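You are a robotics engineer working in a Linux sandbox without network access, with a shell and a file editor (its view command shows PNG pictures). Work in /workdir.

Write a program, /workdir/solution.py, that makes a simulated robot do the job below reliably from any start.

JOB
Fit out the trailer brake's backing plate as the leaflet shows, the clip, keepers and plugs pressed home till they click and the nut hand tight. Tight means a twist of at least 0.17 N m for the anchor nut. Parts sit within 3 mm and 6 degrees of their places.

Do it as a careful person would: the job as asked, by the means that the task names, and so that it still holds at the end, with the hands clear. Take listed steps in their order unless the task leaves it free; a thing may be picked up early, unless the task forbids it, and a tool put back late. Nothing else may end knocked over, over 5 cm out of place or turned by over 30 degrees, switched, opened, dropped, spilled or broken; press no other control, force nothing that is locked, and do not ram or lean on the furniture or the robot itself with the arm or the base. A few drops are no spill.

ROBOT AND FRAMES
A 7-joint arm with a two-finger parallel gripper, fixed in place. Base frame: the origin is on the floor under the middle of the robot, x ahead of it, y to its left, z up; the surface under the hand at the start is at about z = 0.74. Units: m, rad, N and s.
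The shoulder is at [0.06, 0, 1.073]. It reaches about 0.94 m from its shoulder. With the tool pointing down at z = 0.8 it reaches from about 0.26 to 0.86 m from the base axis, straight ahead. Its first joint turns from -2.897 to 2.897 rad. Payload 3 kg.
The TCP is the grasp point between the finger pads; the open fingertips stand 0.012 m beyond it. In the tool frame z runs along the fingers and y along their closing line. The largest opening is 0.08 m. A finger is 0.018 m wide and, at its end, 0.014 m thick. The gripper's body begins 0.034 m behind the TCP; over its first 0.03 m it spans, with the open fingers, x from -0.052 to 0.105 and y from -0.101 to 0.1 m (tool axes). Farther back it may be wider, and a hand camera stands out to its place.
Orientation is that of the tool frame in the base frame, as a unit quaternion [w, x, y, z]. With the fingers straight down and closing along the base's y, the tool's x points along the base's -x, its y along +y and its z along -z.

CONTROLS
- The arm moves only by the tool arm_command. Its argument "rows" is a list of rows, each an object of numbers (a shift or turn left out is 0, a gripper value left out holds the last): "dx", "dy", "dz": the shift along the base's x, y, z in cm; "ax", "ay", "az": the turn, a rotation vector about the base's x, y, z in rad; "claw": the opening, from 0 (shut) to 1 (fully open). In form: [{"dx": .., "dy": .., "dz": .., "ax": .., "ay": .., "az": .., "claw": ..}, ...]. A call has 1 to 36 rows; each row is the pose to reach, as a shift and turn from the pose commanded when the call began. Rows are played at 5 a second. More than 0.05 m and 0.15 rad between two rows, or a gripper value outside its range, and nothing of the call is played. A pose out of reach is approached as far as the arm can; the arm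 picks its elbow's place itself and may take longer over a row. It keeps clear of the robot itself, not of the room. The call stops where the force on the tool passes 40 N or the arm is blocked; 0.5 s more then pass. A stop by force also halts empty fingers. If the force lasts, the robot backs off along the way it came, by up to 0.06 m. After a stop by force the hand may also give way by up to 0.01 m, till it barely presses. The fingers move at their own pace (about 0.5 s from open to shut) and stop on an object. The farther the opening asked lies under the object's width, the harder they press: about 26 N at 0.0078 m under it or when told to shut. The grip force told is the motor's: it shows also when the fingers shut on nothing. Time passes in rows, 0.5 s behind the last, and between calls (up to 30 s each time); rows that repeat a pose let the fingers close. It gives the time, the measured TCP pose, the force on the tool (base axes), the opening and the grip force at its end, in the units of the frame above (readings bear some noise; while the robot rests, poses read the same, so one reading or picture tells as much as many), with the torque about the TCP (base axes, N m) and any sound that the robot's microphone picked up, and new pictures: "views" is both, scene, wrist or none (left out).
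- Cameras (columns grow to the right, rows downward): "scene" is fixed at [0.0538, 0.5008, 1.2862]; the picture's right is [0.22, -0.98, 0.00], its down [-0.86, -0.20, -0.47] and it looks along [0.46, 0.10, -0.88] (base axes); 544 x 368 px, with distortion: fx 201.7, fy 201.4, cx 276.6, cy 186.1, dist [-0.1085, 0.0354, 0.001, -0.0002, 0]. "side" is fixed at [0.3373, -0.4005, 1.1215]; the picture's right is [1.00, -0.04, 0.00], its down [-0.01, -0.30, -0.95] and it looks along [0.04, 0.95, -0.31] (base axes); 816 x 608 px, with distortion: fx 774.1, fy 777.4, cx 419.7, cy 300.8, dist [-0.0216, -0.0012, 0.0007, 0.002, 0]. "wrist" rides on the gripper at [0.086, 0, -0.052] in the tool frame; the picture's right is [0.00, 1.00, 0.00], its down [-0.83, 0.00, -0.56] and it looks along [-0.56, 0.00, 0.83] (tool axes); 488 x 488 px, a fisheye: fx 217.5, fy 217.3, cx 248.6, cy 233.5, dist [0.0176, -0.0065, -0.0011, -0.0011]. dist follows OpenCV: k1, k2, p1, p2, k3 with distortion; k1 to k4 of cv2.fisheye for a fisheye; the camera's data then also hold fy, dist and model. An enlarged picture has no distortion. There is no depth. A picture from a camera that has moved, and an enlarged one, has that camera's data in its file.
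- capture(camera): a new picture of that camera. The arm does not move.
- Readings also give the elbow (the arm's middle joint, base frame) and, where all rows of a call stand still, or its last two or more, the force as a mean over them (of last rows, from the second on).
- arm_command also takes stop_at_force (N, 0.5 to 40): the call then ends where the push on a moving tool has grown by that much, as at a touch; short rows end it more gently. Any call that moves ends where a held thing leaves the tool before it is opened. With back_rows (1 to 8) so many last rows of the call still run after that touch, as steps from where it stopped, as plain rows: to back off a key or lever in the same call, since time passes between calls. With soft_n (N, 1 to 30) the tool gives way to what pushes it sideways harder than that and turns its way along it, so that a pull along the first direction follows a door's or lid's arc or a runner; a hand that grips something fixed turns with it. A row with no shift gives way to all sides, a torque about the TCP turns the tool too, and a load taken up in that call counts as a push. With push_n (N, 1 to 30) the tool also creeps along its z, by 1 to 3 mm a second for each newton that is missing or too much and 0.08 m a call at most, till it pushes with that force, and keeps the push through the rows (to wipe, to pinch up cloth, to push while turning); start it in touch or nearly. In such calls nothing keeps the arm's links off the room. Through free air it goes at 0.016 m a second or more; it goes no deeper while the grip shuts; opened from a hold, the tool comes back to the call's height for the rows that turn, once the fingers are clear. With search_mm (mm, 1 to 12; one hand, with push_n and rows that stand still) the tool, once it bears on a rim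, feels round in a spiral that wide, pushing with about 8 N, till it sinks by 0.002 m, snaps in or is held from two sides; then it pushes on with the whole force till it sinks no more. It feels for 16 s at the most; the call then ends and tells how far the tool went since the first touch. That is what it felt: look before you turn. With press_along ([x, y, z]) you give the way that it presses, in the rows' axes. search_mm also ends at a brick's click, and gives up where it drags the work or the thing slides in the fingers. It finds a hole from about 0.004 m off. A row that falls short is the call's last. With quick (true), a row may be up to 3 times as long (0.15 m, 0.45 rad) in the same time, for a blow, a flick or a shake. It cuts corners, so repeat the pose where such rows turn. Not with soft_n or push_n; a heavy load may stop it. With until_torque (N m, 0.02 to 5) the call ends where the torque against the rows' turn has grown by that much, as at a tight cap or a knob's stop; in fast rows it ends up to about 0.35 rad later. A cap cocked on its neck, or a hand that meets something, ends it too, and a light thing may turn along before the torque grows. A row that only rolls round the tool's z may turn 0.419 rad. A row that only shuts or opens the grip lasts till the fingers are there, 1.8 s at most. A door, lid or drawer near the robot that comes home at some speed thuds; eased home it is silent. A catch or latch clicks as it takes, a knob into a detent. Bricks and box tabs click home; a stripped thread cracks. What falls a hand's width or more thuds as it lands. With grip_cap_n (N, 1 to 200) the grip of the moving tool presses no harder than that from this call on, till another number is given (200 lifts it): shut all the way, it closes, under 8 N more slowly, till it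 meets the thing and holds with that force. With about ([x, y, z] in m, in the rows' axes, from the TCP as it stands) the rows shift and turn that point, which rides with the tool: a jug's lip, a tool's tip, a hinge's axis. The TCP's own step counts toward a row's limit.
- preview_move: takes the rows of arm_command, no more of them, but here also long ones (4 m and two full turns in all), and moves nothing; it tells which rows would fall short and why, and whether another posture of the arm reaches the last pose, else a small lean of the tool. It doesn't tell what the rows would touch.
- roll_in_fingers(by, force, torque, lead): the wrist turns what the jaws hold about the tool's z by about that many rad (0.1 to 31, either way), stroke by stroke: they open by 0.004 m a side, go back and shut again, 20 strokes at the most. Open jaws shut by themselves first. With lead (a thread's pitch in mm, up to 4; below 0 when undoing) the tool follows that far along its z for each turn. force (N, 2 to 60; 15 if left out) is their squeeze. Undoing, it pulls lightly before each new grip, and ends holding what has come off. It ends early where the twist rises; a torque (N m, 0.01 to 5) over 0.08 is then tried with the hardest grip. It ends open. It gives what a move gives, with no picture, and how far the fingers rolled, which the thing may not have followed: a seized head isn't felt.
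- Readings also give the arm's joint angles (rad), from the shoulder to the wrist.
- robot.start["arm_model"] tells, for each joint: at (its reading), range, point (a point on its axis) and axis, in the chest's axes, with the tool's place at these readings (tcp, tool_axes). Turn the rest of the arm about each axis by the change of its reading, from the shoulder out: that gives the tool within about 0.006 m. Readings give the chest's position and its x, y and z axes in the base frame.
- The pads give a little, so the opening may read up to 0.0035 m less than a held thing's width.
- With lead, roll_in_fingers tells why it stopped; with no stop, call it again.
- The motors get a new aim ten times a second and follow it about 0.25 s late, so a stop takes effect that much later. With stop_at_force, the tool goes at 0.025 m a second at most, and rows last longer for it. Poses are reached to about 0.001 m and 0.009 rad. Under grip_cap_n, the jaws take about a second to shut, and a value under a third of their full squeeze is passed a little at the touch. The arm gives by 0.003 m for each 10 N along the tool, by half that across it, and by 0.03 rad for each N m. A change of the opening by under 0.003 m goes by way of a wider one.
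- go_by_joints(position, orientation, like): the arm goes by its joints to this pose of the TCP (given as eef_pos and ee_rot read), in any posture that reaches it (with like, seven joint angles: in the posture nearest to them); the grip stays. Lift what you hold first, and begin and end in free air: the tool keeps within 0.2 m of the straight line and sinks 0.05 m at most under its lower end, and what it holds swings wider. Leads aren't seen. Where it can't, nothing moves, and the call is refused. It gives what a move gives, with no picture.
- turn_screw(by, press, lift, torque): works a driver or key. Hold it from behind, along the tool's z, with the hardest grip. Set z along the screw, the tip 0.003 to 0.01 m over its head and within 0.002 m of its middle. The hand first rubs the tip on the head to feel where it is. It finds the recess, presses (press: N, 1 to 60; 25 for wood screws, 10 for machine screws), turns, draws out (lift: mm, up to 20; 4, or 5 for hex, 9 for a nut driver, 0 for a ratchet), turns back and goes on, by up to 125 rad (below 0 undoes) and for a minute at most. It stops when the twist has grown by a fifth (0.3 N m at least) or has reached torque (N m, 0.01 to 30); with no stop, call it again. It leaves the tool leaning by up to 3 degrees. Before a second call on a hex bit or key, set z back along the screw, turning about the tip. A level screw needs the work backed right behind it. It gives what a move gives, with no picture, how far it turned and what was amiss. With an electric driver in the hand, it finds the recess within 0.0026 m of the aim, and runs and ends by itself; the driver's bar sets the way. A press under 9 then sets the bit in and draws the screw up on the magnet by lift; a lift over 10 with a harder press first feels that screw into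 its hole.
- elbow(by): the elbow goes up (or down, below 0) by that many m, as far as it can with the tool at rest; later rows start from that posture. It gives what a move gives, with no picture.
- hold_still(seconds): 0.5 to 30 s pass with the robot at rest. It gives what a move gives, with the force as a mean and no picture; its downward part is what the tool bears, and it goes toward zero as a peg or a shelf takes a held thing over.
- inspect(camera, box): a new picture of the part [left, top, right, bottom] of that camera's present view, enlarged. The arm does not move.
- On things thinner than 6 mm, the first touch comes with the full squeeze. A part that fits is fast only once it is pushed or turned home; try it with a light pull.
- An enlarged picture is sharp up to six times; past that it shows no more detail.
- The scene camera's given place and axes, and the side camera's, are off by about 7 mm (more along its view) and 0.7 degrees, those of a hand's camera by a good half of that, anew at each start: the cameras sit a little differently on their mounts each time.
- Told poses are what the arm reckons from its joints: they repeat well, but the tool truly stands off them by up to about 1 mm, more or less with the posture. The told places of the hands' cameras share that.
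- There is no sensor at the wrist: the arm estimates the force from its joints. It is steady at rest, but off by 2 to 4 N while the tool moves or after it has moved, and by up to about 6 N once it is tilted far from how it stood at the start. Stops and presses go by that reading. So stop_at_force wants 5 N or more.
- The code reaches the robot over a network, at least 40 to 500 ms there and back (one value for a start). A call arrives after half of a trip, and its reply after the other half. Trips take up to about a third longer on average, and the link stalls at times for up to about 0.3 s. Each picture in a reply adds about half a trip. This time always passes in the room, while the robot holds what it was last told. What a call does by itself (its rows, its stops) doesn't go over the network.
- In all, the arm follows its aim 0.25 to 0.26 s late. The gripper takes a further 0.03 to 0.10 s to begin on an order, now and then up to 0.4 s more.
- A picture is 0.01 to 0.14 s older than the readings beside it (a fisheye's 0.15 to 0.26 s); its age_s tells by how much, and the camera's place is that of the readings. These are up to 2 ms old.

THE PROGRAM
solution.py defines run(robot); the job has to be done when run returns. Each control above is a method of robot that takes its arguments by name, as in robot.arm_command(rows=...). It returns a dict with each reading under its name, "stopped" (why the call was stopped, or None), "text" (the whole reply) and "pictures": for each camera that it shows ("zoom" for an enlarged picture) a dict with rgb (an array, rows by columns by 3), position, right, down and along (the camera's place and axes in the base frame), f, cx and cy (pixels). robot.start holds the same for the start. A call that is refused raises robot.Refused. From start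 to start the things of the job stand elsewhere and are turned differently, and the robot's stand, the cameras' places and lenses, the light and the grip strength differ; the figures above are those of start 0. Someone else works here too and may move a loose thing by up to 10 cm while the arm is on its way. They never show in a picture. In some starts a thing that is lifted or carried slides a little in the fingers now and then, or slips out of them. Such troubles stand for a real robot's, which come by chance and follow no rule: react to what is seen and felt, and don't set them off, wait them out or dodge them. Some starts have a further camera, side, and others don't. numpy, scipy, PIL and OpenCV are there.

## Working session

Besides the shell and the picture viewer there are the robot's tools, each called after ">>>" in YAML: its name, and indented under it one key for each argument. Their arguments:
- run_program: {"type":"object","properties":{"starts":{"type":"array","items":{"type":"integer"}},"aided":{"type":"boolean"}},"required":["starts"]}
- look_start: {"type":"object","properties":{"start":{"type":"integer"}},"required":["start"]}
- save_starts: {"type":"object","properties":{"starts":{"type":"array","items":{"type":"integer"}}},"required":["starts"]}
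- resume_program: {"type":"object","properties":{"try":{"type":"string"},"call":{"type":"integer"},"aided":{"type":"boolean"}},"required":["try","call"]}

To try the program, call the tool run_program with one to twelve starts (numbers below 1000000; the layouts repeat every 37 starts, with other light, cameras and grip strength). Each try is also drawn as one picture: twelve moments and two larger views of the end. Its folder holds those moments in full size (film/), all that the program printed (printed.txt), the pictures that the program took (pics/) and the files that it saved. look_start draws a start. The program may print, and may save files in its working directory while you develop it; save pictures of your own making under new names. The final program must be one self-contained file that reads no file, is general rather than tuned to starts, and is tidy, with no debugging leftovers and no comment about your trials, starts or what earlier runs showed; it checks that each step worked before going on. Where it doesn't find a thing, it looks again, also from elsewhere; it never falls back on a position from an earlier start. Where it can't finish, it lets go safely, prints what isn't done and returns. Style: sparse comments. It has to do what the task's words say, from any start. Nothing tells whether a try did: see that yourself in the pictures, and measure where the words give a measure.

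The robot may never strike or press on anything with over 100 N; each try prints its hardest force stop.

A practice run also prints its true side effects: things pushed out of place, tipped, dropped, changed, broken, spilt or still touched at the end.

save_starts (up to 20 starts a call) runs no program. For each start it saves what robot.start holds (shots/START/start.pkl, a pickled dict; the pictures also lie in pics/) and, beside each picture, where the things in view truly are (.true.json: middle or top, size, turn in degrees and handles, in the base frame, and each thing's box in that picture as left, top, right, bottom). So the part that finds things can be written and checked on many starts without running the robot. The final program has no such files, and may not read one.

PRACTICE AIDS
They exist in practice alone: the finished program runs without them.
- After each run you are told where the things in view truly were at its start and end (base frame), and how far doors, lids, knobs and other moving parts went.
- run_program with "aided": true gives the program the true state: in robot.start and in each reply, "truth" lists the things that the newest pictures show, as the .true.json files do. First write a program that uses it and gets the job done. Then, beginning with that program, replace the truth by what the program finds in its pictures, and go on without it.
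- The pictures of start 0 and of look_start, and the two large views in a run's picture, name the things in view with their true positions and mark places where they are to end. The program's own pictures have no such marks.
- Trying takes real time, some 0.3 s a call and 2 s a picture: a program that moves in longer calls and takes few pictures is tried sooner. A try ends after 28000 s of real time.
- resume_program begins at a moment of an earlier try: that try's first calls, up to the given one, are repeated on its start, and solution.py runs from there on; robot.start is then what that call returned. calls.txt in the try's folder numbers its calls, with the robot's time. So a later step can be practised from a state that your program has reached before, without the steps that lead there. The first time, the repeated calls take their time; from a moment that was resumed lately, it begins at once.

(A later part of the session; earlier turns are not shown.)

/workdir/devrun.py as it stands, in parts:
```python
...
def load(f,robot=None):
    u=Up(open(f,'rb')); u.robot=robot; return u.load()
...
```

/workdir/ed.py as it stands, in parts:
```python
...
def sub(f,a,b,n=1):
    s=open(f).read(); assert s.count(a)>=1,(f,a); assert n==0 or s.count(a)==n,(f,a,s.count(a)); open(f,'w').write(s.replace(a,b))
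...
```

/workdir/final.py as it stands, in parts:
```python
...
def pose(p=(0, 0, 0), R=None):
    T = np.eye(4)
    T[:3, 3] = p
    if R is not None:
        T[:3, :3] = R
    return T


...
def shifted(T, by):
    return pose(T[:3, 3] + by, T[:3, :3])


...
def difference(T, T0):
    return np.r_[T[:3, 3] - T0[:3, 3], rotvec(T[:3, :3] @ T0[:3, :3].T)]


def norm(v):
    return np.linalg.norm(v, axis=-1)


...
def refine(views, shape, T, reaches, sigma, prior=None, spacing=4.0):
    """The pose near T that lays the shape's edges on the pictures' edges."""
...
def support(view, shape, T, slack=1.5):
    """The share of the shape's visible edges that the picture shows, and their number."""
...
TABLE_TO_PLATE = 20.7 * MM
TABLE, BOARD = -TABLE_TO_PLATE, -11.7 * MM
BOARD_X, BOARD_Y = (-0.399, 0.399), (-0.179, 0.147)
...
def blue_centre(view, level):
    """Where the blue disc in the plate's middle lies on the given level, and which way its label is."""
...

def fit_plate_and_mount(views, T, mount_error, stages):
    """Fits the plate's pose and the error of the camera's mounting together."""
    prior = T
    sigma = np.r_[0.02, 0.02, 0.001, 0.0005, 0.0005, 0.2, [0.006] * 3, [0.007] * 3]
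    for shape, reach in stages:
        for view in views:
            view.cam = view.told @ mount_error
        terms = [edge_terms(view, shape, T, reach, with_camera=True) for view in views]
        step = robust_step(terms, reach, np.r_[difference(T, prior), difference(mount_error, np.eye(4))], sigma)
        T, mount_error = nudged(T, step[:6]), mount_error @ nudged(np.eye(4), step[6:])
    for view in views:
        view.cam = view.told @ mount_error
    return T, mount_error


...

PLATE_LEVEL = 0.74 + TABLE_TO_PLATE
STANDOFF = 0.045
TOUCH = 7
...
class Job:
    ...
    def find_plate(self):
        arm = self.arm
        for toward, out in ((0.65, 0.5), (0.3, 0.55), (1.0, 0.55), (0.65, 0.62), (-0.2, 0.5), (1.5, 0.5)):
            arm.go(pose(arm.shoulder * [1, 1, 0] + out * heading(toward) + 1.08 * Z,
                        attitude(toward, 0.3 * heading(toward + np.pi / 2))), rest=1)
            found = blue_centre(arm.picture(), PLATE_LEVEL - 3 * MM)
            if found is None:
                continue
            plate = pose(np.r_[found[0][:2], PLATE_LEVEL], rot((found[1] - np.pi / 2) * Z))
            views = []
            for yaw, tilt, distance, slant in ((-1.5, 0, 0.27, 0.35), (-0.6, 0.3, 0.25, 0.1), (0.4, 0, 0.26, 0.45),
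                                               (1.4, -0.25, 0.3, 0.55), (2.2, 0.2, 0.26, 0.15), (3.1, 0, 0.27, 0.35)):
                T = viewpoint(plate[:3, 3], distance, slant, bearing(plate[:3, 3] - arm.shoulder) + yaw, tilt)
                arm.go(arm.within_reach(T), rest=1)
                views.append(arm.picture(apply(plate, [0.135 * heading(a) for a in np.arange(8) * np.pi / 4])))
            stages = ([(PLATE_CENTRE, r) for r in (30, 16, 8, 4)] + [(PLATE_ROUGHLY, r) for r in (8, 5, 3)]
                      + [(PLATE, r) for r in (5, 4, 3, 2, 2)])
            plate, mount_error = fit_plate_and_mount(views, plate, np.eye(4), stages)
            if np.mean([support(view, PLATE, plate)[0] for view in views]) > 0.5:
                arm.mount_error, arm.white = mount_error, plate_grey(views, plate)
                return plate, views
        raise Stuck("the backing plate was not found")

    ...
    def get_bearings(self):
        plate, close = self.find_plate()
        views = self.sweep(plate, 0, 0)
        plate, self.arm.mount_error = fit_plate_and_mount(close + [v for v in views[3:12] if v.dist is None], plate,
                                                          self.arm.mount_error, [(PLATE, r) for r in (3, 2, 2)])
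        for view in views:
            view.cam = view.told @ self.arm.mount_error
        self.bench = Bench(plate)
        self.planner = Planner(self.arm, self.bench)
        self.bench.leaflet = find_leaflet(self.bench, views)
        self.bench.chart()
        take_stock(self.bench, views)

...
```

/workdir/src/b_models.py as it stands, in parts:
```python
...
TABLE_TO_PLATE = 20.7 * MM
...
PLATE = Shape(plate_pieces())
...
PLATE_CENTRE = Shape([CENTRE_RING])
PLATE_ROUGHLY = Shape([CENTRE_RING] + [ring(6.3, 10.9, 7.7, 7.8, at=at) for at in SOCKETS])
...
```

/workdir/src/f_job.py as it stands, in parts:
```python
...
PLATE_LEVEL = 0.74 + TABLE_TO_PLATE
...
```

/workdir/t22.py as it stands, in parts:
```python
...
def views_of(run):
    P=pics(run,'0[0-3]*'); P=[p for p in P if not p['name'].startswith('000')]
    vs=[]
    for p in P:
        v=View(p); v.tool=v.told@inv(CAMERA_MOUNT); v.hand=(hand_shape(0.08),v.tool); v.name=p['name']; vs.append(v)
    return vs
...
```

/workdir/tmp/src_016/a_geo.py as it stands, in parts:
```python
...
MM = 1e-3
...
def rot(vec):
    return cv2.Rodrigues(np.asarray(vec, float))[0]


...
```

```bash
cd /workdir && grep -v "stock" runs/018_start30/log.txt | cut -c1-190 | sed -n 140,175p; cat src/e_plan.py
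```

```text
 340   526 ===== 10 seat cpu 65.35
 344   533 examine seat [('seat', (0.79)), ('nut', (0.35))] moved [-0.6 1.8 0.9] tilt 0.00 gap 0.95
 346   536 pregrasp 0.74 shift [-0.3 -0.6 -0.2] astray 0.54 tool tilt 0.00 hold [0.0 0.0 10.6] open 29.90
 349   541 gripped [-0.2 0.8 0.8 -4.2 -0.8 -3.9] 20.70 21.90 [1.5 0.9 0.8]
 351   543 in hand 0.72 [-0.1 -0.1 -0.3 0.0 0.2 -0.0] 20.70
 351   543 level 0.05 0.05
 353   547 in hand 0.71 [-0.0 -0.0 -0.0 0.2 1.2 0.0] 20.70
 354   547 sight [2.4 1.3 0.1 -1.6 -0.3 1.6]
 357   551 aligned [0.2 -0.1 0.5 3.5 -2.4 2.4] early 0
 358   554 inserted [-0.1 -0.5 20.7 3.5 -2.4 2.4] stopped in row 12: the force on the tool changed by as much as was asked; the commanded pose now lies on the row's line, as far along as the
 359   557 inserted [0.3 -0.5 2.1 -0.7 8.1 -3.9] None [2.1 -4.4 7.2]
 362   560 check -0.00 0.19 [0.1 -0.1 -0.1 0.1 0.1 0.0]
 366   570 examine seat [('seat', (0.33))] moved [2.0 1.9 1.7] tilt 0.00 gap 1.99
 368   573 pregrasp 0.25 shift [0.4 0.3 -0.6] astray 0.66 tool tilt 0.00 hold [0.0 -0.0 10.6] open 29.90
 368   573 no take True
 372   580 examine seat [('seat', (0.1))] moved [4.4 -7.2 22.0] tilt 90.00 gap -18.54
 396   610 examine seat [('seat', (0.26)), ('nut', (0.2))] moved [-9.5 -4.0 1.2] tilt 71.60 gap 0.87
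 404   621 on plate [-31.7 -116.4 11.5] 70.40 0.37
 408   645 examine seat [('seat', (0.18))] moved [-6.1 -6.7 -1.1] tilt 63.80 gap -0.51
 408   645 on plate [-23.4 -32.6 11.2] 77.20 0.33
 413   654 examine seat [('seat', (0.21))] moved [-3.2 -0.2 -0.1] tilt 77.10 gap -0.01
 413   654 on plate [-40.7 -11.5 11.2] 78.80 0.32
 418   662 examine seat [('seat', (0.13))] moved [6.8 -2.1 -1.5] tilt 52.70 gap -0.52
 418   662 on plate [-47.9 52.6 10.9] 90.00 0.29
 423   670 examine seat [('seat', (0.17))] moved [1.7 5.2 2.1] tilt 68.90 gap 1.94
 447   695 examine seat [('seat', (0.25)), ('nut', (0.24))] moved [1.9 -3.3 0.1] tilt 82.00 gap 0.21
 454   702 on plate [31.0 -118.1 11.0] 66.90 0.42
 458   726 examine seat [('seat', (0.15))] moved [-1.6 6.6 0.1] tilt 67.50 gap -20.41
 458   726 on plate [-35.8 16.1 11.0] 90.00 0.38
 462   732 examine seat [('seat', (0.23))] moved [-6.7 -3.8 0.3] tilt 60.80 gap 0.40
 462   732 on plate [-46.4 13.2 18.7] 83.80 0.34
 466   739 examine seat [('seat', (0.2))] moved [9.7 -4.8 -7.7] tilt 62.00 gap 0.18
 466   739 on plate [57.5 149.7 -4.9] 69.60 0.33
 470   746 examine seat [('seat', (0.19)), ('nut', (0.11))] moved [4.3 6.8 -4.2] tilt 70.50 gap 0.55
 496   776 examine seat [('seat', (0.2)), ('nut', (0.13))] moved [-5.2 4.2 -0.2] tilt 90.00 gap -0.00
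 496   776 Traceback (most recent call last):


# ---------------------------------------------------------------- planning grasps

MARGINS = (1 * MM, 2 * MM, 4 * MM, 7 * MM)
CRAMPED = {1 * MM: 0.7, 2 * MM: 0.25, 4 * MM: 0.08, 7 * MM: 0.0}
FLIPPED = pose(R=rot(np.pi * X))

# The round band that the fingers take: its radius and its ends along the axis, in mm.
BANDS = {"green spring": (10.9, -4.5, 4.5), "magnet": (24.9, -10, 9), "clip": (9, -6.8, 6), "plug": (10.95, -2.45, 7.5),
         "seat": (10.95, -2.7, 2.7), "red spring": (8.45, -9, 9), "keeper": (10.95, -5.4, 4.6),
         "washer": (21.95, -1.6, 1.6), "nut": (11.1, -5, 5), "adjuster": (7, 13, 31)}


def spun(angle):
    return pose(R=rot(angle * Z))


class Obstacles:
    """The heights that the hand has to stay above."""

    def __init__(self, bench, without=None, extra=None):
        self.into = inv(bench.frame)
        self.heights = bench.heights(without)
        if extra is not None:
            bench.stamp(self.heights, bench.local(extra))
        self.grown = [cv2.dilate(self.heights, disc(margin)) for margin in MARGINS]

    def depth(self, T, points, margin=0):
        """How far the points at T dip into the obstacles, widened by that one of the margins."""
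        local = apply(self.into @ T, points)
        return (self.grown[margin][cells(local)] - local[:, 2]).max()

    def room(self, T, *gaps):
        """The widest margin that the hand at T keeps, or 0."""
        points, corners = hand_points(*gaps)
        if self.depth(T, corners) > -0.7 * MM:
            return 0
        local = apply(self.into @ T, points)
        index, lowest = cells(local), local[:, 2] - 0.7 * MM
        kept = 0
        for margin, grown in zip(MARGINS, self.grown):
            if (grown[index] > lowest).any():
                break
            kept = margin
        return kept


class Grasp:
    """The tool's pose in the part's frame, and the width between the pads."""

    def __init__(self, G, width, cost, spins=(0.0,), slant=0.0, askew=0.0):
        self.G, self.width, self.cost, self.spins, self.slant = G, width, cost, spins, slant
        self.askew = pose(R=rot(askew * X))
        self.span = width + 0.02 * abs(np.sin(askew))


class Reach:
    """A chosen grasp: the tool's pose in the part's frame before and after the fingers shut."""

    def __init__(self, part, grasp, T, opening):
        self.before = inv(part.T) @ T
        self.after = self.before @ inv(grasp.askew)
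        self.width, self.opening = grasp.width, opening


def band_grasps(kind, slants, corners=False):
    """Grasps across a round part, with the tool at these slants to the part's axis."""
    radius, low, high = np.array(BANDS[kind.name]) * MM
    along = np.linspace(-0.5, 0.5, 21) * (high - low)
    spins = np.radians(np.arange(30 * corners, 360, 60 if kind.name == "nut" else 15))
    width = 2 * radius / np.cos(np.pi / 6 * corners)
    grasps = []
    for slant in np.radians(slants):
        R = STRAIGHT_DOWN @ rot(slant * Y)
        for x in (0, -3, 3, -6, 6) if abs(slant) > 0.45 else (0,):
            for z in (2, 4, 6, 7.5, 9, 10, 10.6, 11.2) if x == 0 else (6, 9, 10.6):
                spot = np.array([x, 0, z]) * MM
                line = spot + along[:, None] * R[2]
                length = ((abs(line[:, 0]) < 8 * MM) & (abs(line[:, 2] - 3.5 * MM) < 8.2 * MM)).mean() * (high - low)
                if length >= min(0.6 * (high - low), 6 * MM):
                    cost = 1.5 * max(0, 1 - length / min(high - low, 0.016)) + 0.02 * abs(x) + 0.01 * z + 0.6 * corners
                    grasps.append(Grasp(pose((low + high) / 2 * Z - R @ spot, R), width, cost, spins, slant))
    return grasps


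def end_grasps(width, back, cost=0.0):
    """Grasps on two faces square to a round part's axis, the pads' tips so far back from the axis."""
    R = np.array([Y, Z, X]).T
    return [Grasp(pose(-R[:, 2] * (FINGERTIP + back), R @ rot(turn * Z)), width, cost, np.radians(np.arange(0, 360, 10)))
            for turn in (0, np.pi)]


def arc_grasps(kind, slants, askews=(0,)):
    """Grasps across the lever's bow or a shoe's rim; askew ones tip the part as the fingers shut."""
    if kind.name == "lever":
        angles, best, leeway, radius, tips, width = np.arange(141, 241, 2), 195, 25, 59.9 * MM, 1.2 * MM, 18 * MM
    else:
        angles, best, leeway, radius, tips, width = np.arange(-39, 55, 3), 6, 11, 121.7 * MM, 23.2 * MM, 7 * MM
    if kind.name == "brown shoe":
        angles, best = 180 - angles, 180 - best
    grasps = []
    for angle, turn, slant, askew in itertools.product(angles, (-90, 90), np.radians(slants), np.radians(askews)):
        R = attitude(np.radians(angle + turn)) @ rot(slant * Y)
        outward = heading(np.radians(angle))
        dip = max(0, (R @ rot(askew * X))[:, 2] @ outward)  # The inner finger then hangs lower, over the web.
        if dip > 0.25:
            continue
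        tip = radius * outward + (tips + 9 * MM * abs(np.sin(slant)) + 0.024 * dip) * Z
        off_centre = abs(angle - best) / leeway
        cost = min(off_centre ** 2, off_centre) + 2 * abs(slant) + 3 * abs(askew)
        grasps.append(Grasp(pose(tip - FINGERTIP * R[:, 2], R), width, cost, askew=askew))
    return grasps


def fitting_grasps(kind):
    """The grasps in which a part can be put in its place."""
    if not kind.round:
        return [grasp for grasp in arc_grasps(kind, (0, -12, 12, -24, 24)) if grasp.cost < 1.5]
    if kind.name == "adjuster":
        return end_grasps(5.8 * MM, 8.2 * MM)
    grasps = band_grasps(kind, (0,) if kind.name in ("nut", "washer") else (0, -8, 8, -16, 16))
    for grasp in grasps:
        grasp.cost += 4 * abs(grasp.slant)
    return grasps


def moving_grasps(kind):
    """All grasps that hold a part, each with a guess at the cost of the pose it can be set down in."""
    if not kind.round:
        askews = (0,) if kind.name == "lever" else (0, -12, 12, -24, 24, -34, 34)
        return [(0, grasp) for grasp in arc_grasps(kind, (0, -15, 15, -30, 30, 45), askews)]
    slants = range(-100, 101, 5) if kind.reversible else range(-180, 180, 5)
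    grasps = band_grasps(kind, slants) + band_grasps(kind, slants, True) * (kind.name == "nut")
    if kind.name == "adjuster":
        return [(0, grasp) for grasp in grasps + fitting_grasps(kind)]
    beyond = [max(grasp.slant - 0.8, -0.5 - grasp.slant, 0) for grasp in grasps]
    ends = end_grasps(np.ptp(kind.cloud[:, 2]), -5 * MM, 0.8) if kind.radius < 0.02 else []
    return [(2 * round(b / 1.57 + 0.3) + 6 * min(b % 1.57, 0.3) ** 2, grasp) for b, grasp in zip(beyond, grasps)] + [
        (2, grasp) for grasp in ends]


def matched(kind, goal, T):
    """Of the poses that are as good as the goal for a round part, the one nearest to T."""
    if not kind.round:
        return goal
    axis = goal[:3, 2] * (np.sign(goal[:3, 2] @ T[:3, 2]) if kind.reversible else 1)
    return pose(goal[:3, 3], swing(T[:3, 2], axis) @ T[:3, :3])


def sits_at(kind, goal, T):
    miss = difference(T @ pose(kind.middle), matched(kind, goal, T) @ pose(kind.middle))
    return norm(miss[:3]) < 2.5 * MM and norm(miss[3:]) < np.radians(5)


def way_out(T):
    """The most upward direction in which open fingers leave a part."""
    return unit(Z - T[2, 1] * T[:3, 1])


def levelled(kind, T):
    """A round part's pose, turned about its own axis till its y is level."""
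    return T @ spun(bearing(T[2, :3])) if kind.round and kind.name != "nut" and abs(T[2, 2]) < 0.999 else T


def at_rest(kind, T):
    """The attitude into which a part falls when it is let go on a level surface."""
    if kind.round:
        rest = np.round(angle_between(T[:3, 2], Z) / (np.pi / 2)) * np.pi / 2
        axis = np.sin(rest) * unit(T[:3, 2] * [1, 1, 0]) + np.cos(rest) * Z
        return pose(T[:3, 3], swing(T[:3, 2], axis) @ T[:3, :3])
    return pose(apply(T, kind.middle), swing(T[:3, 2], Z) @ T[:3, :3]) @ pose(-kind.middle)


class Planner:
    def __init__(self, arm, bench):
        self.arm, self.bench = arm, bench
        self.failed = []

    def strain(self, T):
        """The cost of a tool pose for the arm, infinite if it is out of reach."""
        if T[2, 2] > -0.45 or not self.arm.reaches(T):
            return np.inf
        spare, _, sway, roll = self.arm.posture(T)
        tried = sum(norm(difference(T, F) * [1, 1, 1, 0.04, 0.04, 0.04]) < 0.012 for F in self.failed)
        return (0.5 * (1 + T[2, 2]) + 10 * max(0, 0.03 - spare) + 0.1 * sway ** 2 + 0.015 * abs(roll - self.arm.roll)
                + 0.6 * tried)

    def holds(self, obstacles, kind, poses, width, bound):
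        """Those of the tool poses that are free and cheaper than the bound: cost, pose and opening to use."""
        found = []
        for T in poses:
            if T[2, 2] > -0.45:
                continue
            best = bound, None
            for spare, extra in ((8 * MM, 0), (5.5 * MM, 0.3)):
                gaps = (width + spare, width)[:1 + (kind.round and kind.name != "adjuster")]
                room = obstacles.room(T, *gaps)
                if room and abs(T[2, 1]) > 0.05:
                    room = min([room] + [obstacles.room(shifted(T, d * way_out(T)), gaps[0]) for d in (0.008, 0.025)])
                if room and CRAMPED[room] + extra < best[0]:
                    best = CRAMPED[room] + extra, gaps[0]
                if room > 1.5 * MM:
                    break
            cost = best[0] + self.strain(T) if best[1] else bound
            if cost < bound:
                found.append((cost, T, best[1]))
        return sorted(found, key=lambda hold: hold[0]) + [(np.inf, None, None)]

    def taking(self, obstacles, kind, T, grasp, bound):
        sides = [T] + [T @ FLIPPED] * kind.reversible
        poses = [levelled(kind, side) @ spun(spin) @ grasp.G @ grasp.askew for side in sides for spin in grasp.spins]
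        return self.holds(obstacles, kind, poses, grasp.span, bound)[0]

    def placing(self, obstacles, kind, goal, G, width):
        """The best tool pose that has a part, held with G, in its place."""
        if kind.name == "adjuster":
            down = goal @ spun(bearing(-goal[2, :3]))
            poses = [down @ side @ spun(-bearing(G[:3, 2])) @ G for side in (np.eye(4), FLIPPED)]
        elif kind.round:
            G = FLIPPED @ G if kind.reversible and G[2, 2] > 0 else G
            poses = [goal @ spun(spin) @ G for spin in np.radians(np.arange(0, 360, 10))]
        else:
            poses = [goal @ G]
        return self.holds(obstacles, kind, poses, width, 9)[0]

    def around_goal(self, part, goal):
        return Obstacles(self.bench, part, None if part.kind.round else apply(goal, part.kind.cloud))

    def around_part(self, part):
        """The obstacles for taking a part, and the part as it rests on the map."""
        gap = self.bench.gap(part.kind, part.T)
        resting = Part(part.kind, shifted(part.T, -gap * Z) if -5 * MM < gap < 2 * MM else part.T)
        return Obstacles(self.bench, part, None if part.kind.round else apply(resting.T, part.kind.cloud)), resting

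    def direct(self, part, goal):
        """How to take the part so that it can go straight to its place."""
        (here, resting), there = self.around_part(part), self.around_goal(part, goal)
        best = 3.0, None
        for grasp in sorted(fitting_grasps(part.kind), key=lambda grasp: grasp.cost):
            if grasp.cost >= best[0]:
                break
            cost, T, opening = self.taking(here, part.kind, resting.T, grasp, best[0] - grasp.cost)
            if T is not None:
                cost += grasp.cost + self.placing(there, part.kind, goal, grasp.G, grasp.width)[0]
                if cost < best[0]:
                    best = cost, Reach(resting, grasp, T, opening)
        return best[1]

    def indirect(self, part):
        """How to take the part so that it can be set down more handily."""
        kind = part.kind
        (here, resting), there = self.around_part(part), Obstacles(self.bench, part)
        takes, bound = [], np.inf
        for guess, grasp in sorted(moving_grasps(kind), key=lambda option: option[0] + option[1].cost):
            if grasp.cost + guess > bound:
                break
            cost, T, opening = self.taking(here, kind, resting.T, grasp, 3)
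            if T is not None:
                takes.append((cost + grasp.cost + guess, cost + grasp.cost, Reach(resting, grasp, T, opening)))
                bound = min(bound, takes[-1][0] + 0.8)
        spots = self.free_spots(there, kind, part.centre)[:3]
        best = np.inf, None
        for _, cost, reach in sorted(takes, key=lambda take: take[0])[:20]:
            cost += self.laying(there, spots, kind, reach.after, reach.width, hasty=True)[0]
            if cost < best[0]:
                best = cost, reach
        return best[1]

    def drawing(self, part, reach):
        """Where a far shoe or lever can be drawn to, low over the table: the tool's pose and the lift on the way."""
        kind, obstacles, start = part.kind, Obstacles(self.bench, part), part.T @ reach.before
        body = np.vstack([apply(inv(G), kind.sparse) for G in (reach.before, reach.after)] + [hand_points(reach.width)[0]])
        toward, options = bearing(self.arm.shoulder - part.centre), []
        for far, way, turn in itertools.product(np.arange(0.03, 0.2, 0.015), np.arange(-1.5, 1.6, 0.25), (0, -0.35, 0.35)):
            step = np.r_[far * heading(toward + way), turn * Z]
            there = nudged(start, step) @ inv(reach.before)
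            under = obstacles.grown[3][cells(self.bench.local(apply(there, kind.sparse)))]
            if TABLE - MM < under.min() and under.max() < BOARD + MM:
                there = shifted(there, obstacles.depth(there, kind.sparse) * Z)
                lift = 4 * MM + max(obstacles.depth(nudged(start, t * step), body, 2) for t in np.linspace(0, 1, 12))
                out = norm((there @ reach.before)[:2, 3] - self.arm.shoulder[:2])
                options.append((10 * max(out - 0.72, 0) + 2 * far + 0.5 * abs(turn) + 15 * lift, there, lift))
        best = np.inf, None
        for cost, there, lift in sorted(options, key=lambda option: option[0])[:30]:
            T = there @ reach.before
            if cost < best[0] and lift < 0.04 and self.arm.reaches(T) and obstacles.room(T, reach.opening):
                best = min(best, (cost + self.next_take(obstacles, kind, there), (T, lift)), key=lambda option: option[0])
        return best[1]

    def freer_places(self, obstacles, part):
        """The shifts that would leave a part easier to grasp, each with its cost."""
        kind, floor, shifts = part.kind, cv2.erode(obstacles.grown[0], disc(3 * MM)), []
        upright = part.T @ FLIPPED if kind.round and part.T[2, 2] < 0 else part.T
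        points = self.bench.local(apply(part.T, kind.cloud))
        beyond = floor.copy()  # What the part already leans on or lies under is not in its way.
        beyond[cells(points)] = np.minimum(floor[cells(points)], points[:, 2].min())
        beyond = cv2.morphologyEx(beyond, cv2.MORPH_OPEN, np.ones((2, 2)))
        for way in np.arange(16) * np.pi / 8:
            for far in np.arange(1, 13) * 5 * MM:
                there = shifted(part.T, far * heading(way))
                points = self.bench.local(apply(there, kind.cloud))
                if (points[:, 2] - beyond[cells(points)]).min() < -1 * MM or floor[cells(points)].min() < TABLE - MM:
                    break
                drop = (points[:, 2] - floor[cells(points)]).min()
                if round(far / MM) in (15, 20, 30, 45, 60) and drop > -1 * MM:
                    unsure = 40 * drop + 0.5 * (not self.bench.bears(kind, shifted(there, -drop * Z)))
                    cost = self.next_take(obstacles, kind, shifted(upright, far * heading(way)))
                    shifts.append((cost + unsure + (8 * far if cost < 2.5 else 0.5 - 8 * far), far * heading(way)))
        return sorted(shifts, key=lambda shift: shift[0])

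    def touches(self, obstacles, part, shift):
        """Poses in which the shut fingers can move a part along, from behind or by pressing on it, with their costs."""
        body, ahead = apply(part.T, part.kind.sparse), unit(shift)
        low, high = body[:, 2].min(), body[:, 2].max()
        summit, hand = body[body[:, 2] > high - 0.5 * MM].mean(0), hand_points(0)[0]
        leeway = min(high - low - 3 * MM, 0.6 * (high - low))
        offsets = [0 * X] + [0.6 * part.kind.radius * heading(a) for a in np.arange(8) * np.pi / 4] * int(abs(part.T[2, 2]) > 0.99)
        for turn, lean in itertools.product(range(0, 360, 30), [0 * X] + [0.3 * heading(a) for a in np.arange(6) * np.pi / 3]):
            R = attitude(bearing(ahead) + np.radians(turn), lean)
            tips = hand @ R.T
            foot = tips[tips[:, 2] < tips[:, 2].min() + 0.3 * MM].mean(0)
            places = [(0.3 + 0.7 * (high - low > 8 * MM) + 20 * norm(offset), summit + offset, 0) for offset in offsets]
            if turn % 90 == 0:
                behind = ((part.centre - body) @ ahead).max() + ((tips - foot)[tips[:, 2] < foot[2] + high - low] @ ahead).max()
                places.append((0, np.r_[(part.centre - (behind + 3 * MM) * ahead)[:2], low + 1.2 * MM], leeway))
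            for cost, place, allowed in places:
                T = pose(place - foot, R)
                rise = -np.inf
                for t in np.linspace(0, 1, 5):
                    if rise < allowed - MM:
                        rise = max(rise, obstacles.depth(shifted(T, t * (shift + 3 * MM * ahead)), hand, 1))
                if rise < allowed - MM and self.arm.reaches(shifted(T, shift)):
                    T = shifted(T, max(0, rise + 1.2 * MM) * Z * (allowed > 0))
                    yield cost + self.strain(T) + norm(lean), T, allowed == 0

    def shoving(self, part):
        """How to shove a part that can't be grasped: the tool's pose, whether it presses on top, and the shift."""
        obstacles, resting = self.around_part(part)
        best = np.inf, None
        for cost, shift in self.freer_places(obstacles, resting)[:25]:
            if cost < best[0]:
                for effort, T, pressing in self.touches(obstacles, resting, shift):
                    best = min(best, (cost + effort, (T, pressing, shift)), key=lambda option: option[0])
        return best[1]

    def free_spots(self, obstacles, kind, near):
        """Flat, open places within easy reach, the best first."""
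        heights = obstacles.heights
        steps = cv2.dilate(heights, np.ones((3, 3))) - cv2.erode(heights, np.ones((3, 3))) > 1.5 * MM
        flat, wide = (cv2.distanceTransform((~mask).astype(np.uint8), cv2.DIST_L2, 3)[::8, ::8] * CELL
                      for mask in (steps | (heights > BOARD + MM), heights > BOARD + 6 * MM))
        grid = np.dstack([*np.mgrid[:MAP_SIZE[0]:8, :MAP_SIZE[1]:8] * CELL + MAP_CORNER[:, None, None], heights[::8, ::8]])
        points = apply(self.bench.frame, grid)
        out = norm((points - self.arm.shoulder)[..., :2])
        worth = np.minimum(wide, 0.11) - 0.06 * norm(points - near) - 0.3 * np.maximum(abs(out - 0.58) - 0.08, 0)
        worth[(flat < min(kind.radius, 0.06) + 0.012) | (out > 0.75) | (out < 0.34) | (abs(grid[..., 0]) > 0.5)
              | (abs(grid[..., 1] - 0.04) > 0.2)] = -9
        spots = []
        while len(spots) < 10 and worth.max() > -9:
            spots.append(points[np.unravel_index(worth.argmax(), worth.shape)])
            worth[norm(points - spots[-1]) < 0.04] = -9
        return spots

    def next_take(self, obstacles, kind, T):
        """The cost of taking up a part again that was let go at T, in a grasp that brings it on."""
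        T = at_rest(kind, T)
        T = shifted(T, -self.bench.gap(kind, T) * Z)
        if kind.round and kind.name != "adjuster" and abs(T[2, 2]) < 0.5:
            grasps = band_grasps(kind, (-40, 56), kind.name == "nut")
            grasps = [grasp for grasp in grasps if grasp.cost < 1 and abs(inv(grasp.G)[0, 3]) < 3 * MM][::2]
        else:
            grasps = sorted(fitting_grasps(kind), key=lambda grasp: grasp.cost)[:8]
        best = 2.5
        for grasp in grasps:
            best = min(best, self.taking(obstacles, kind, T, grasp, best)[0])
            if best < 0.3:
                break
        return best

    def laying(self, obstacles, spots, kind, G, width, hasty=False):
        """How to set down a part held with G as near upright as can be: the cost, the tool's pose and the opening."""
        if kind.reversible and G[2, 2] > 0:
            G = FLIPPED @ G
        rests = [(np.pi / 2, 0)] if kind.name == "adjuster" else [(0, 0), (np.pi / 2, 2), (np.pi, 4)][:3 if kind.round else 1]
        options = []
        for tilt in np.radians(np.arange(-40, 54, 3)):
            R = attitude(0) @ rot(tilt * Y)
            lean = angle_between((R @ G[:3, :3].T)[:, 2], Z)
            options += [(cost + 16 * (lean - rest) ** 2 + 0.2 * tilt ** 2, R) for rest, cost in rests if abs(lean - rest) < 0.35]
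        best = np.inf, None, None
        for cost, R in sorted(options, key=lambda option: option[0]):
            body = apply(pose(R=R) @ inv(G), kind.sparse)
            foot = np.r_[apply(pose(R=R) @ inv(G), kind.middle)[:2], body[:, 2].min()]
            tips, corners = (points @ R[2] - foot[2] for points in (FINGER_POINTS, hand_points(width)[1]))
            drop = max(1.2 * MM - tips.min(), 0)
            cost += 120 * drop
            if drop > 4 * MM or corners.min() + drop < -8 * MM:
                continue
            for k, spot in enumerate(spots):
                bound = best[0] - cost - 0.03 * k - 0.3
                if bound < 0:
                    break
                poses = [pose(spot + drop * Z, rot(yaw * Z)) @ pose(-foot, R) for yaw in np.radians(np.arange(0, 360, 30))]
                poses = [T for T in poses if obstacles.depth(T @ inv(G), kind.sparse, 2) < MM]
                for found, T, opening in self.holds(obstacles, kind, poses, width, bound)[:-1]:
                    found += cost + 0.03 * k
                    if found < best[0] - 0.3:
                        found += 0 if hasty else self.next_take(obstacles, kind, T @ inv(G))
                        best = min(best, (found, T, opening), key=lambda option: option[0])
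        return best
```

```bash
cd /workdir && cp -r src tmp/src_018 && cat ed.py && cat > e1.py <<'EOF'
from ed import *
sub(D,'''def fit_plate_and_mount(views, T, mount_error, stages):
    """Fits the plate's pose and the error of the camera's mounting together."""
    prior = T
    sigma = np.r_[0.02, 0.02, 0.001, 0.0005, 0.0005, 0.2, [0.006] * 3, [0.007] * 3]''','''def fit_plate_and_mount(views, T, mount_error, stages, roll_spread):
    """Fits the plate's pose and the error of the camera's mounting together."""
    prior = shifted(T, (PLATE_LEVEL - T[2, 3]) * Z)
    sigma = np.r_[0.02, 0.02, 0.001, 0.0005, 0.0005, 0.2, [0.006] * 3, 0.007, 0.007, roll_spread]''')
sub(F,'''PLATE_LEVEL = 0.74 + TABLE_TO_PLATE
''','')
sub(B,'''TABLE, BOARD =''','''PLATE_LEVEL = 0.74 + TABLE_TO_PLATE
TABLE, BOARD =''')
sub(F,'''            plate, mount_error = fit_plate_and_mount(views, plate, np.eye(4), stages)
''','''            # With the plate in the middle of each picture, the camera's roll can't be told from the plate's turn.
            plate, mount_error = fit_plate_and_mount(views, plate, np.eye(4), stages, 0.0003)
''')
sub(F,'''        plate, self.arm.mount_error = fit_plate_and_mount(close + [v for v in views[3:12] if v.dist is None], plate,
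                                                          self.arm.mount_error, [(PLATE, r) for r in (3, 2, 2)])
''','''        stages = [(PLATE, r) for r in (12, 8, 8, 5, 5, 4, 3, 2, 2)]
        plate, self.arm.mount_error = fit_plate_and_mount(close + views[3:12], plate, self.arm.mount_error, stages, 0.007)
''')
EOF
PYTHONPATH=. python3 e1.py && cat > t24.py <<'EOF'
import sys,glob,time
from t22 import *
import devrun
from multiprocessing import Pool
def resid(vs,T,M):
    out=[]
    for v in vs:
        v.cam=v.told@M
        F=refine([v],PLATE,T,(12,8,5,3,2,2),[0.01,0.01,0.01,0.0005,0.0005,0.1],spacing=6)
        out.append(difference(F,T)/MM)
    out=np.array(out); return 'xy %.2f max %.2f z %.2f yaw %.1f'%(np.sqrt((out[:,:2]**2).sum(1).mean()),norm(out[:,:2]).max(),np.sqrt((out[:,2]**2).mean()),np.sqrt((out[:,5]**2).mean()))
def one(run):
    vs=views_of('runs/'+run)
    first=vs[0]; close=vs[1:7]; sw=vs[7:22]
    found=blue_centre(first,PLATE_LEVEL-3*MM)
    plate=pose(np.r_[found[0][:2],PLATE_LEVEL],rot((found[1]-np.pi/2)*Z))
    stages=([(PLATE_CENTRE, r) for r in (30, 16, 8, 4)] + [(PLATE_ROUGHLY, r) for r in (8, 5, 3)] + [(PLATE, r) for r in (5, 4, 3, 2, 2)])
    T0,M0=fit_plate_and_mount(close,plate,np.eye(4),stages,0.0003)
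    sights=[]
    for f in sorted(glob.glob(f'runs/{run}/keep/*_sight.pkl'))[:17]:
        d=devrun.load(f); v=d['views'][0]; v.name=f[-14:-4]; sights.append(v)
    s=run+' %s %.2f\n'%((difference(M0,np.eye(4))/MM).round(1),np.mean([support(v,PLATE,T0)[0] for v in close]))
    T,M=T0,M0
    for name in (1,2):
        t=time.process_time()
        T,M=fit_plate_and_mount(close+sw[3:12],T,M,[(PLATE,r) for r in (12,8,8,5,5,4,3,2,2)],0.007)
        s+='  %-3s %.0fs %s %s  sights %s\n'%(name,time.process_time()-t,(T[:3,3]/MM).round(1),(difference(M,np.eye(4))/MM).round(1),resid(sights[3:],T,M))
    return s
if __name__=='__main__':
    with Pool(2) as p:
        for s in p.imap(one,sys.argv[1:]): print(s,end='',flush=True)
EOF
OMP_NUM_THREADS=1 python3 t24.py $(ls runs | grep 018_)
```

```text
A,B,C,D,E,F=['/workdir/src/'+x for x in ('a_geo.py','b_models.py','c_arm.py','d_see.py','e_plan.py','f_job.py')]
def sub(f,a,b,n=1):
    s=open(f).read(); assert s.count(a)>=1,(f,a); assert n==0 or s.count(a)==n,(f,a,s.count(a)); open(f,'w').write(s.replace(a,b))
def between(f,a,b,new):
    """replace from the start of a up to (not including) b; b=None: to the end"""
    s=open(f).read(); assert s.count(a)==1,(f,a,s.count(a)); i=s.index(a); j=len(s) if b is None else s.index(b,i+1)
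    open(f,'w').write(s[:i]+new+s[j:])
018_start25 [2.7 0.4 3.2 1.1 1.6 0. ] 0.70
  1   2s [392.1 343.1 759.2] [ 2.4  0.3  3.3  1.   3.3 -1.1]  sights xy 0.63 max 1.17 z 0.59 yaw 3.5
  2   2s [392.1 343.1 759.2] [ 2.4  0.3  3.3  1.   3.3 -1.1]  sights xy 0.63 max 1.18 z 0.59 yaw 2.8
018_start26 [-1.5  1.7  0.5  2.1 -5.7 -0. ] 0.71
  1   2s [533.1 201.6 760.5] [-2.3  1.5  0.6  1.4 -0.8 -7.1]  sights xy 0.61 max 0.98 z 0.51 yaw 2.1
  2   2s [533.1 201.6 760.5] [-2.3  1.4  0.6  1.4 -0.8 -7. ]  sights xy 0.60 max 0.95 z 0.52 yaw 2.0
018_start27 [ 2.4  1.1 -9.6 -1.6  5.1 -0. ] 0.72
  1   2s [532.5 271.7 761.6] [ 2.2  0.8 -9.8 -3.2  5.4  2.3]  sights xy 0.84 max 1.67 z 0.53 yaw 2.3
  2   2s [532.5 271.7 761.6] [ 2.2  0.8 -9.8 -3.1  5.5  2.4]  sights xy 0.84 max 1.65 z 0.53 yaw 2.1
018_start28 [ 3.  -3.8  5.7  5.   8.4  0. ] 0.72
  1   2s [497.4 237.1 759.9] [ 3.3 -3.8  5.9  5.4  6.6  2.1]  sights xy 0.57 max 0.79 z 0.35 yaw 1.4
  2   2s [497.4 237.1 759.9] [ 3.3 -3.8  5.9  5.4  6.7  2.1]  sights xy 0.58 max 0.78 z 0.33 yaw 1.4
018_start29 [ 2.5 -3.   6.2 -1.7  3.5  0. ] 0.71
  1   2s [534.8 343.1 760.8] [ 2.9 -3.1  6.3 -1.6  1.   4.2]  sights xy 0.39 max 0.69 z 0.30 yaw 3.5
  2   2s [534.8 343.1 760.8] [ 2.9 -3.1  6.3 -1.6  1.   4.1]  sights xy 0.39 max 0.66 z 0.29 yaw 3.6
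018_start30 [ 3.6  1.9 -6.4  3.4 -7.   0. ] 0.71
  1   2s [533.5 343.2 760.1] [  3.3   1.8  -5.4   5.2  -3.9 -10.7]  sights xy 1.76 max 2.15 z 0.49 yaw 3.5
  2   2s [533.5 343.2 760.1] [  3.3   1.8  -5.5   5.2  -3.8 -10.8]  sights xy 1.77 max 2.16 z 0.49 yaw 3.8
018_start31 [ 2.7 -2.6  5.1  0.1  4.3  0. ] 0.73
  1   2s [322.4 484.8 760.2] [ 2.9 -2.6  5.2  0.2  3.   2.3]  sights xy 0.51 max 0.90 z 0.36 yaw 3.6
  2   2s [322.4 484.8 760.2] [ 2.9 -2.6  5.2  0.2  3.1  2.3]  sights xy 0.50 max 0.94 z 0.36 yaw 3.1
018_start32 [-3.3  4.6  0.1  4.  -0.7  0. ] 0.72
  1   2s [392.8 413.4 760. ] [-2.6  4.5  0.1  3.7 -5.3  7.6]  sights xy 0.49 max 0.96 z 0.37 yaw 1.3
  2   2s [392.8 413.4 760. ] [-2.6  4.5  0.1  3.8 -5.3  7.7]  sights xy 0.49 max 0.96 z 0.37 yaw 1.3
018_start33 [  4.6   1.9 -10.7   8.2  -6.6  -0. ] 0.71
  1   2s [321.4 483.1 761.4] [  3.7   1.6 -10.5   8.1  -1.4  -8.3]  sights xy 0.76 max 1.43 z 0.45 yaw 2.0
  2   2s [321.4 483.1 761.4] [  3.7   1.6 -10.5   8.1  -1.3  -8.2]  sights xy 0.78 max 1.43 z 0.43 yaw 1.9
018_start34 [ -6.4  -0.2 -10.7   0.7  -2.9  -0. ] 0.72
  1   2s [533.8 272.8 760.1] [ -7.1  -0.5 -10.7  -0.2   0.5  -2.6]  sights xy 0.64 max 1.02 z 0.31 yaw 1.6
  2   2s [533.8 272.8 760.1] [ -7.1  -0.5 -10.7  -0.2   0.5  -2.6]  sights xy 0.64 max 1.00 z 0.32 yaw 1.8
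018_start35 [ 0.6  4.1  7.4 -1.4 -0.5  0. ] 0.71
  1   2s [392.  343.5 760.1] [ 0.8  4.   7.7 -0.8 -1.1 -1.7]  sights xy 0.57 max 0.98 z 0.36 yaw 2.6
  2   2s [392.  343.5 760.1] [ 0.8  4.   7.7 -0.8 -1.1 -1.6]  sights xy 0.57 max 0.99 z 0.33 yaw 2.2
018_start36 [ 0.8  3.   0.8 -5.2 -1.4  0. ] 0.74
  1   2s [569.9 166.7 761.2] [ 1.2  2.7  0.7 -6.3 -3.7  2.7]  sights xy 0.50 max 0.80 z 0.31 yaw 1.6
  2   2s [569.9 166.7 761.2] [ 1.2  2.7  0.7 -6.3 -3.7  2.7]  sights xy 0.50 max 0.80 z 0.30 yaw 1.7
```

```bash
cd /workdir && for s in 25 26 27 28 29 31 32 33 34 35 36; do echo "-- $s"; sed -n '/===== 16/,$p' runs/018_start$s/log.txt | grep -E "inserted|rolled|check|felt" | cut -c1-170; done; grep -A1 -B1 roll_in runs/018_start26/calls.log | cut -c1-700
```

```text
-- 25
1152  2085 inserted [-0.1 -0.2 9.5 -5.6 0.6 -0.7] stopped in row 10: the force on the tool changed by as much as was asked; the commanded pose now lies on the row's line,
1153  2143 rolled 15 [0.0 -0.3 6.9 7.3 16.2 685.6] None
1154  2201 rolled 15 [0.2 0.1 4.0 13.6 27.0 1379.1] None
1155  2245 rolled 25 [-0.1 -0.1 3.5 5.6 39.1 382.9] the twist at the wrist rose to the torque asked for
1158  2248 check 0.23 0.62 [0.7 -0.4 0.5 0.0 -0.3 384.3]
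-- 26
 452   738 inserted [0.2 -0.1 8.8 -2.6 -2.8 4.8] stopped in row 10: the force on the tool changed by as much as was asked; the commanded pose now lies on the row's line, 
 453   796 rolled 15 [0.2 -0.4 5.9 14.4 -0.3 708.8] None
 454   854 rolled 15 [0.4 -0.2 4.3 23.5 7.5 1399.0] None
 455   922 rolled 25 [-0.0 -0.9 4.4 -8.4 15.7 -1388.5] None
 456   940 rolled -2 [1.0 -0.0 4.6 16.3 9.6 610.3] None
 457   954 rolled 25 [0.2 -0.4 4.4 0.6 15.9 -1380.1] the twist at the wrist rose to the torque asked for
 460   957 check 0.20 0.57 [0.1 -0.4 0.3 0.1 -0.0 -3.6]
-- 27
 422   684 inserted [-0.1 0.1 8.6 -6.5 -6.8 0.0] stopped in row 9: the force on the tool changed by as much as was asked; the commanded pose now lies on the row's line, a
 423   742 rolled 15 [0.7 -0.1 5.7 1.3 -0.1 690.3] None
 424   800 rolled 15 [0.8 -0.1 2.4 13.1 2.7 1385.2] None
 425   861 rolled 25 [0.2 -1.0 0.6 8.8 -13.9 1745.4] the twist at the wrist rose to the torque asked for
 428   864 check 0.20 0.58 [0.7 0.2 0.4 0.5 -0.1 62.1]
-- 28
 427   654 inserted [-0.1 -0.1 9.0 4.2 3.7 -0.1] stopped in row 10: the force on the tool changed by as much as was asked; the commanded pose now lies on the row's line, 
 428   705 rolled 15 [-0.5 -0.2 6.7 -11.3 2.2 -2447.5] None
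 429   766 rolled 15 [-0.0 0.5 5.5 -16.1 -10.6 -1742.7] None
 430   848 rolled 25 [-0.0 0.2 6.6 -19.5 -9.5 -1344.7] the twist at the wrist rose to the torque asked for
 433   851 check 0.18 0.55 [-0.1 0.6 0.7 0.4 -0.1 -15.4]
-- 29
 504   833 inserted [0.0 -0.3 9.2 -0.7 -0.3 -5.4] stopped in row 10: the force on the tool changed by as much as was asked; the commanded pose now lies on the row's line,
 505   883 rolled 15 [0.5 0.1 6.7 14.0 -11.7 -2444.9] None
 506   941 rolled 15 [0.0 -0.2 2.7 14.0 -23.9 -1744.7] None
 507  1002 rolled 25 [-0.1 -1.8 1.5 -2.5 -16.9 -1270.6] the twist at the wrist rose to the torque asked for
 510  1005 check 0.23 0.70 [-0.1 0.6 0.7 0.4 -0.1 -8.7]
-- 31
 519   848 inserted [-0.1 0.2 8.6 -1.6 1.4 -1.8] stopped in row 9: the force on the tool changed by as much as was asked; the commanded pose now lies on the row's line, a
 520   897 rolled 15 [0.5 0.1 5.4 38.7 -23.4 -2443.2] None
 521   954 rolled 15 [-0.0 0.2 2.8 26.2 -30.2 -1740.6] None
 522  1032 rolled 25 [-0.0 0.2 0.7 -22.2 11.5 1820.0] the twist at the wrist rose to the torque asked for
 525  1035 check 0.20 0.54 [-0.1 -0.3 0.3 0.0 0.2 -14.7]
-- 32
 511   797 inserted [0.4 0.2 9.0 1.2 -0.0 -1.8] stopped in row 9: the force on the tool changed by as much as was asked; the commanded pose now lies on the row's line, as
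 512   846 rolled 15 [0.4 0.6 6.8 -4.6 24.1 -2441.0] None
 513   904 rolled 15 [0.1 0.6 4.1 -15.1 22.1 -1734.5] None
 514   978 rolled 25 [-0.7 0.3 4.7 1.9 6.2 779.1] the twist at the wrist rose to the torque asked for
 517   981 check 0.21 0.64 [-0.2 0.2 0.3 0.4 1.3 857.7]
-- 33
 420   734 inserted [0.4 0.3 7.9 3.9 -2.7 2.9] stopped in row 10: the force on the tool changed by as much as was asked; the commanded pose now lies on the row's line, as
 421   792 rolled 15 [0.2 0.5 4.2 13.3 7.6 700.4] None
 422   850 rolled 15 [0.6 0.2 0.4 24.2 15.4 1394.1] None
 423   892 rolled 25 [0.7 0.3 -1.6 12.5 11.5 640.4] the twist at the wrist rose to the torque asked for
 426   896 check 0.26 0.70 [0.6 0.7 0.8 0.0 -0.1 52.2]
-- 34
 473   774 inserted [-0.4 0.9 7.8 0.5 3.7 5.0] stopped in row 9: the force on the tool changed by as much as was asked; the commanded pose now lies on the row's line, as 
 474   824 rolled 15 [0.5 0.8 5.0 34.6 1.1 -2437.8] None
 475   874 rolled 15 [0.1 1.2 1.9 -17.4 1.2 1396.6] None
 476   940 rolled 25 [-0.9 1.0 1.2 2.4 9.9 -327.5] the twist at the wrist rose to the torque asked for
 479   943 check 0.23 0.66 [-0.3 -0.0 0.3 0.3 0.2 42.9]
-- 35
 554   996 inserted [-0.0 -0.1 8.9 -1.6 3.7 -2.6] stopped in row 10: the force on the tool changed by as much as was asked; the commanded pose now lies on the row's line,
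 555  1046 rolled 15 [-0.2 -0.2 6.7 13.2 -16.1 -2443.9] None
 556  1104 rolled 15 [-0.2 -0.3 4.2 4.0 -21.9 -1748.6] None
 557  1158 rolled 25 [0.1 0.3 3.1 -11.7 -11.7 -699.1] the twist at the wrist rose to the torque asked for
 560  1161 check 0.19 0.68 [-0.1 0.4 0.5 1.0 0.3 483.8]
-- 36
 457   899 inserted [-0.2 0.1 8.6 1.4 3.6 -4.5] stopped in row 9: the force on the tool changed by as much as was asked; the commanded pose now lies on the row's line, as
 458   948 rolled 15 [-0.6 0.2 4.8 20.8 -9.9 -2435.7] None
 459  1006 rolled 15 [-0.3 0.2 1.5 32.0 -12.5 -1741.5] None
 460  1072 rolled 25 [-0.3 0.9 0.6 -18.3 -10.5 1761.9] None
 461  1089 rolled -2 [-1.3 -0.3 1.1 33.8 -2.3 -2508.1] None
 462  1103 rolled 25 [-0.6 -0.3 0.6 -13.4 -9.3 1763.2] the twist at the wrist rose to the torque asked for
 465  1107 check 0.23 0.63 [0.2 -0.1 0.1 -0.5 -0.1 -5.3]
452 738.00 arm_command {'rows': 14, 'stop_at_force': 7} [606.3 273.9 807.2] [-0.7 1.2 1.2] 0.0215 31.8 [1.03, 0.7, -0.58, 1.94, 0.6, 0.68, 0.51] ['cmd', '[-0.1 0.1 -21.0]', 'err', '[0.2 -0.1 9.8]', "stopped in row 10: the force on the tool changed by as much as was asked; the commanded pose now lies on the row's line, as far along as the tool got"]
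453 795.80 roll_in_fingers {'by': 15, 'force': 15, 'lead': 1.3, 'torque': 0.32} [606.3 273.6 804.3] [-1.6 0.5 0.2] 0.0348 0.1 [0.5, 0.6, -0.04, 1.97, 0.06, 0.58, 0.14] ['mean force: [-1.72, 0.56, 0.2]', 'fingers rolled: 14.992', 'strokes: 6']
454 854.30 roll_in_fingers {'by': 15, 'force': 15, 'lead': 1.3, 'torque': 0.32} [606.5 273.8 802.7] [-1.8 0.3 -0.2] 0.0348 0.1 [0.26, 0.61, 0.21, 1.96, -0.18, 0.61, -0.39] ['mean force: [-1.78, 0.38, -0.25]', 'fingers rolled: 14.992', 'strokes: 7']
455 922.20 roll_in_fingers {'by': 25, 'force': 15, 'lead': 1.3, 'torque': 0.32} [606.1 273.1 802.8] [-1.8 -0.5 -0.1] 0.0345 0.1 [0.76, 0.63, -0.3, 1.96, 0.33, 0.62, 2.06] ['mean force: [-1.45, -0.36, -0.15]', 'fingers rolled: 18.5', 'strokes: 7']
456 940.00 roll_in_fingers {'by': -2, 'force': 40, 'lead': -1.3, 'torque': 0.32} [607.1 274.0 803.0] [-1.4 -0.2 -0.5] 0.0354 0.0 [0.38, 0.6, 0.09, 1.96, -0.05, 0.6, 0.31] ['mean force: [-1.22, -0.22, -0.42]', 'fingers rolled: -2.007', 'strokes: 3']
457 954.30 roll_in_fingers {'by': 25, 'force': 25, 'lead': 1.3, 'torque': 0.32} [606.3 273.6 802.8] [-0.6 -1.6 -0.1] 0.0345 0.1 [0.82, 0.64, -0.35, 1.96, 0.4, 0.62, 2.01] ['mean force: [-0.53, -1.81, -0.12]', 'fingers rolled: 1.449', 'strokes: 3', 'stopped: the twist at the wrist rose to the torque asked for']
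458 955.40 arm_command {'rows': 2} [606.2 273.6 802.8] [-0.4 -1.4 -0.3] 0.0345 0.1 [0.82, 0.64, -0.35, 1.96, 0.4, 0.62, 2.01] ['cmd', '[0.0 0.0 0.0]', 'err', '[-0.1 0.0 0.0]']
```

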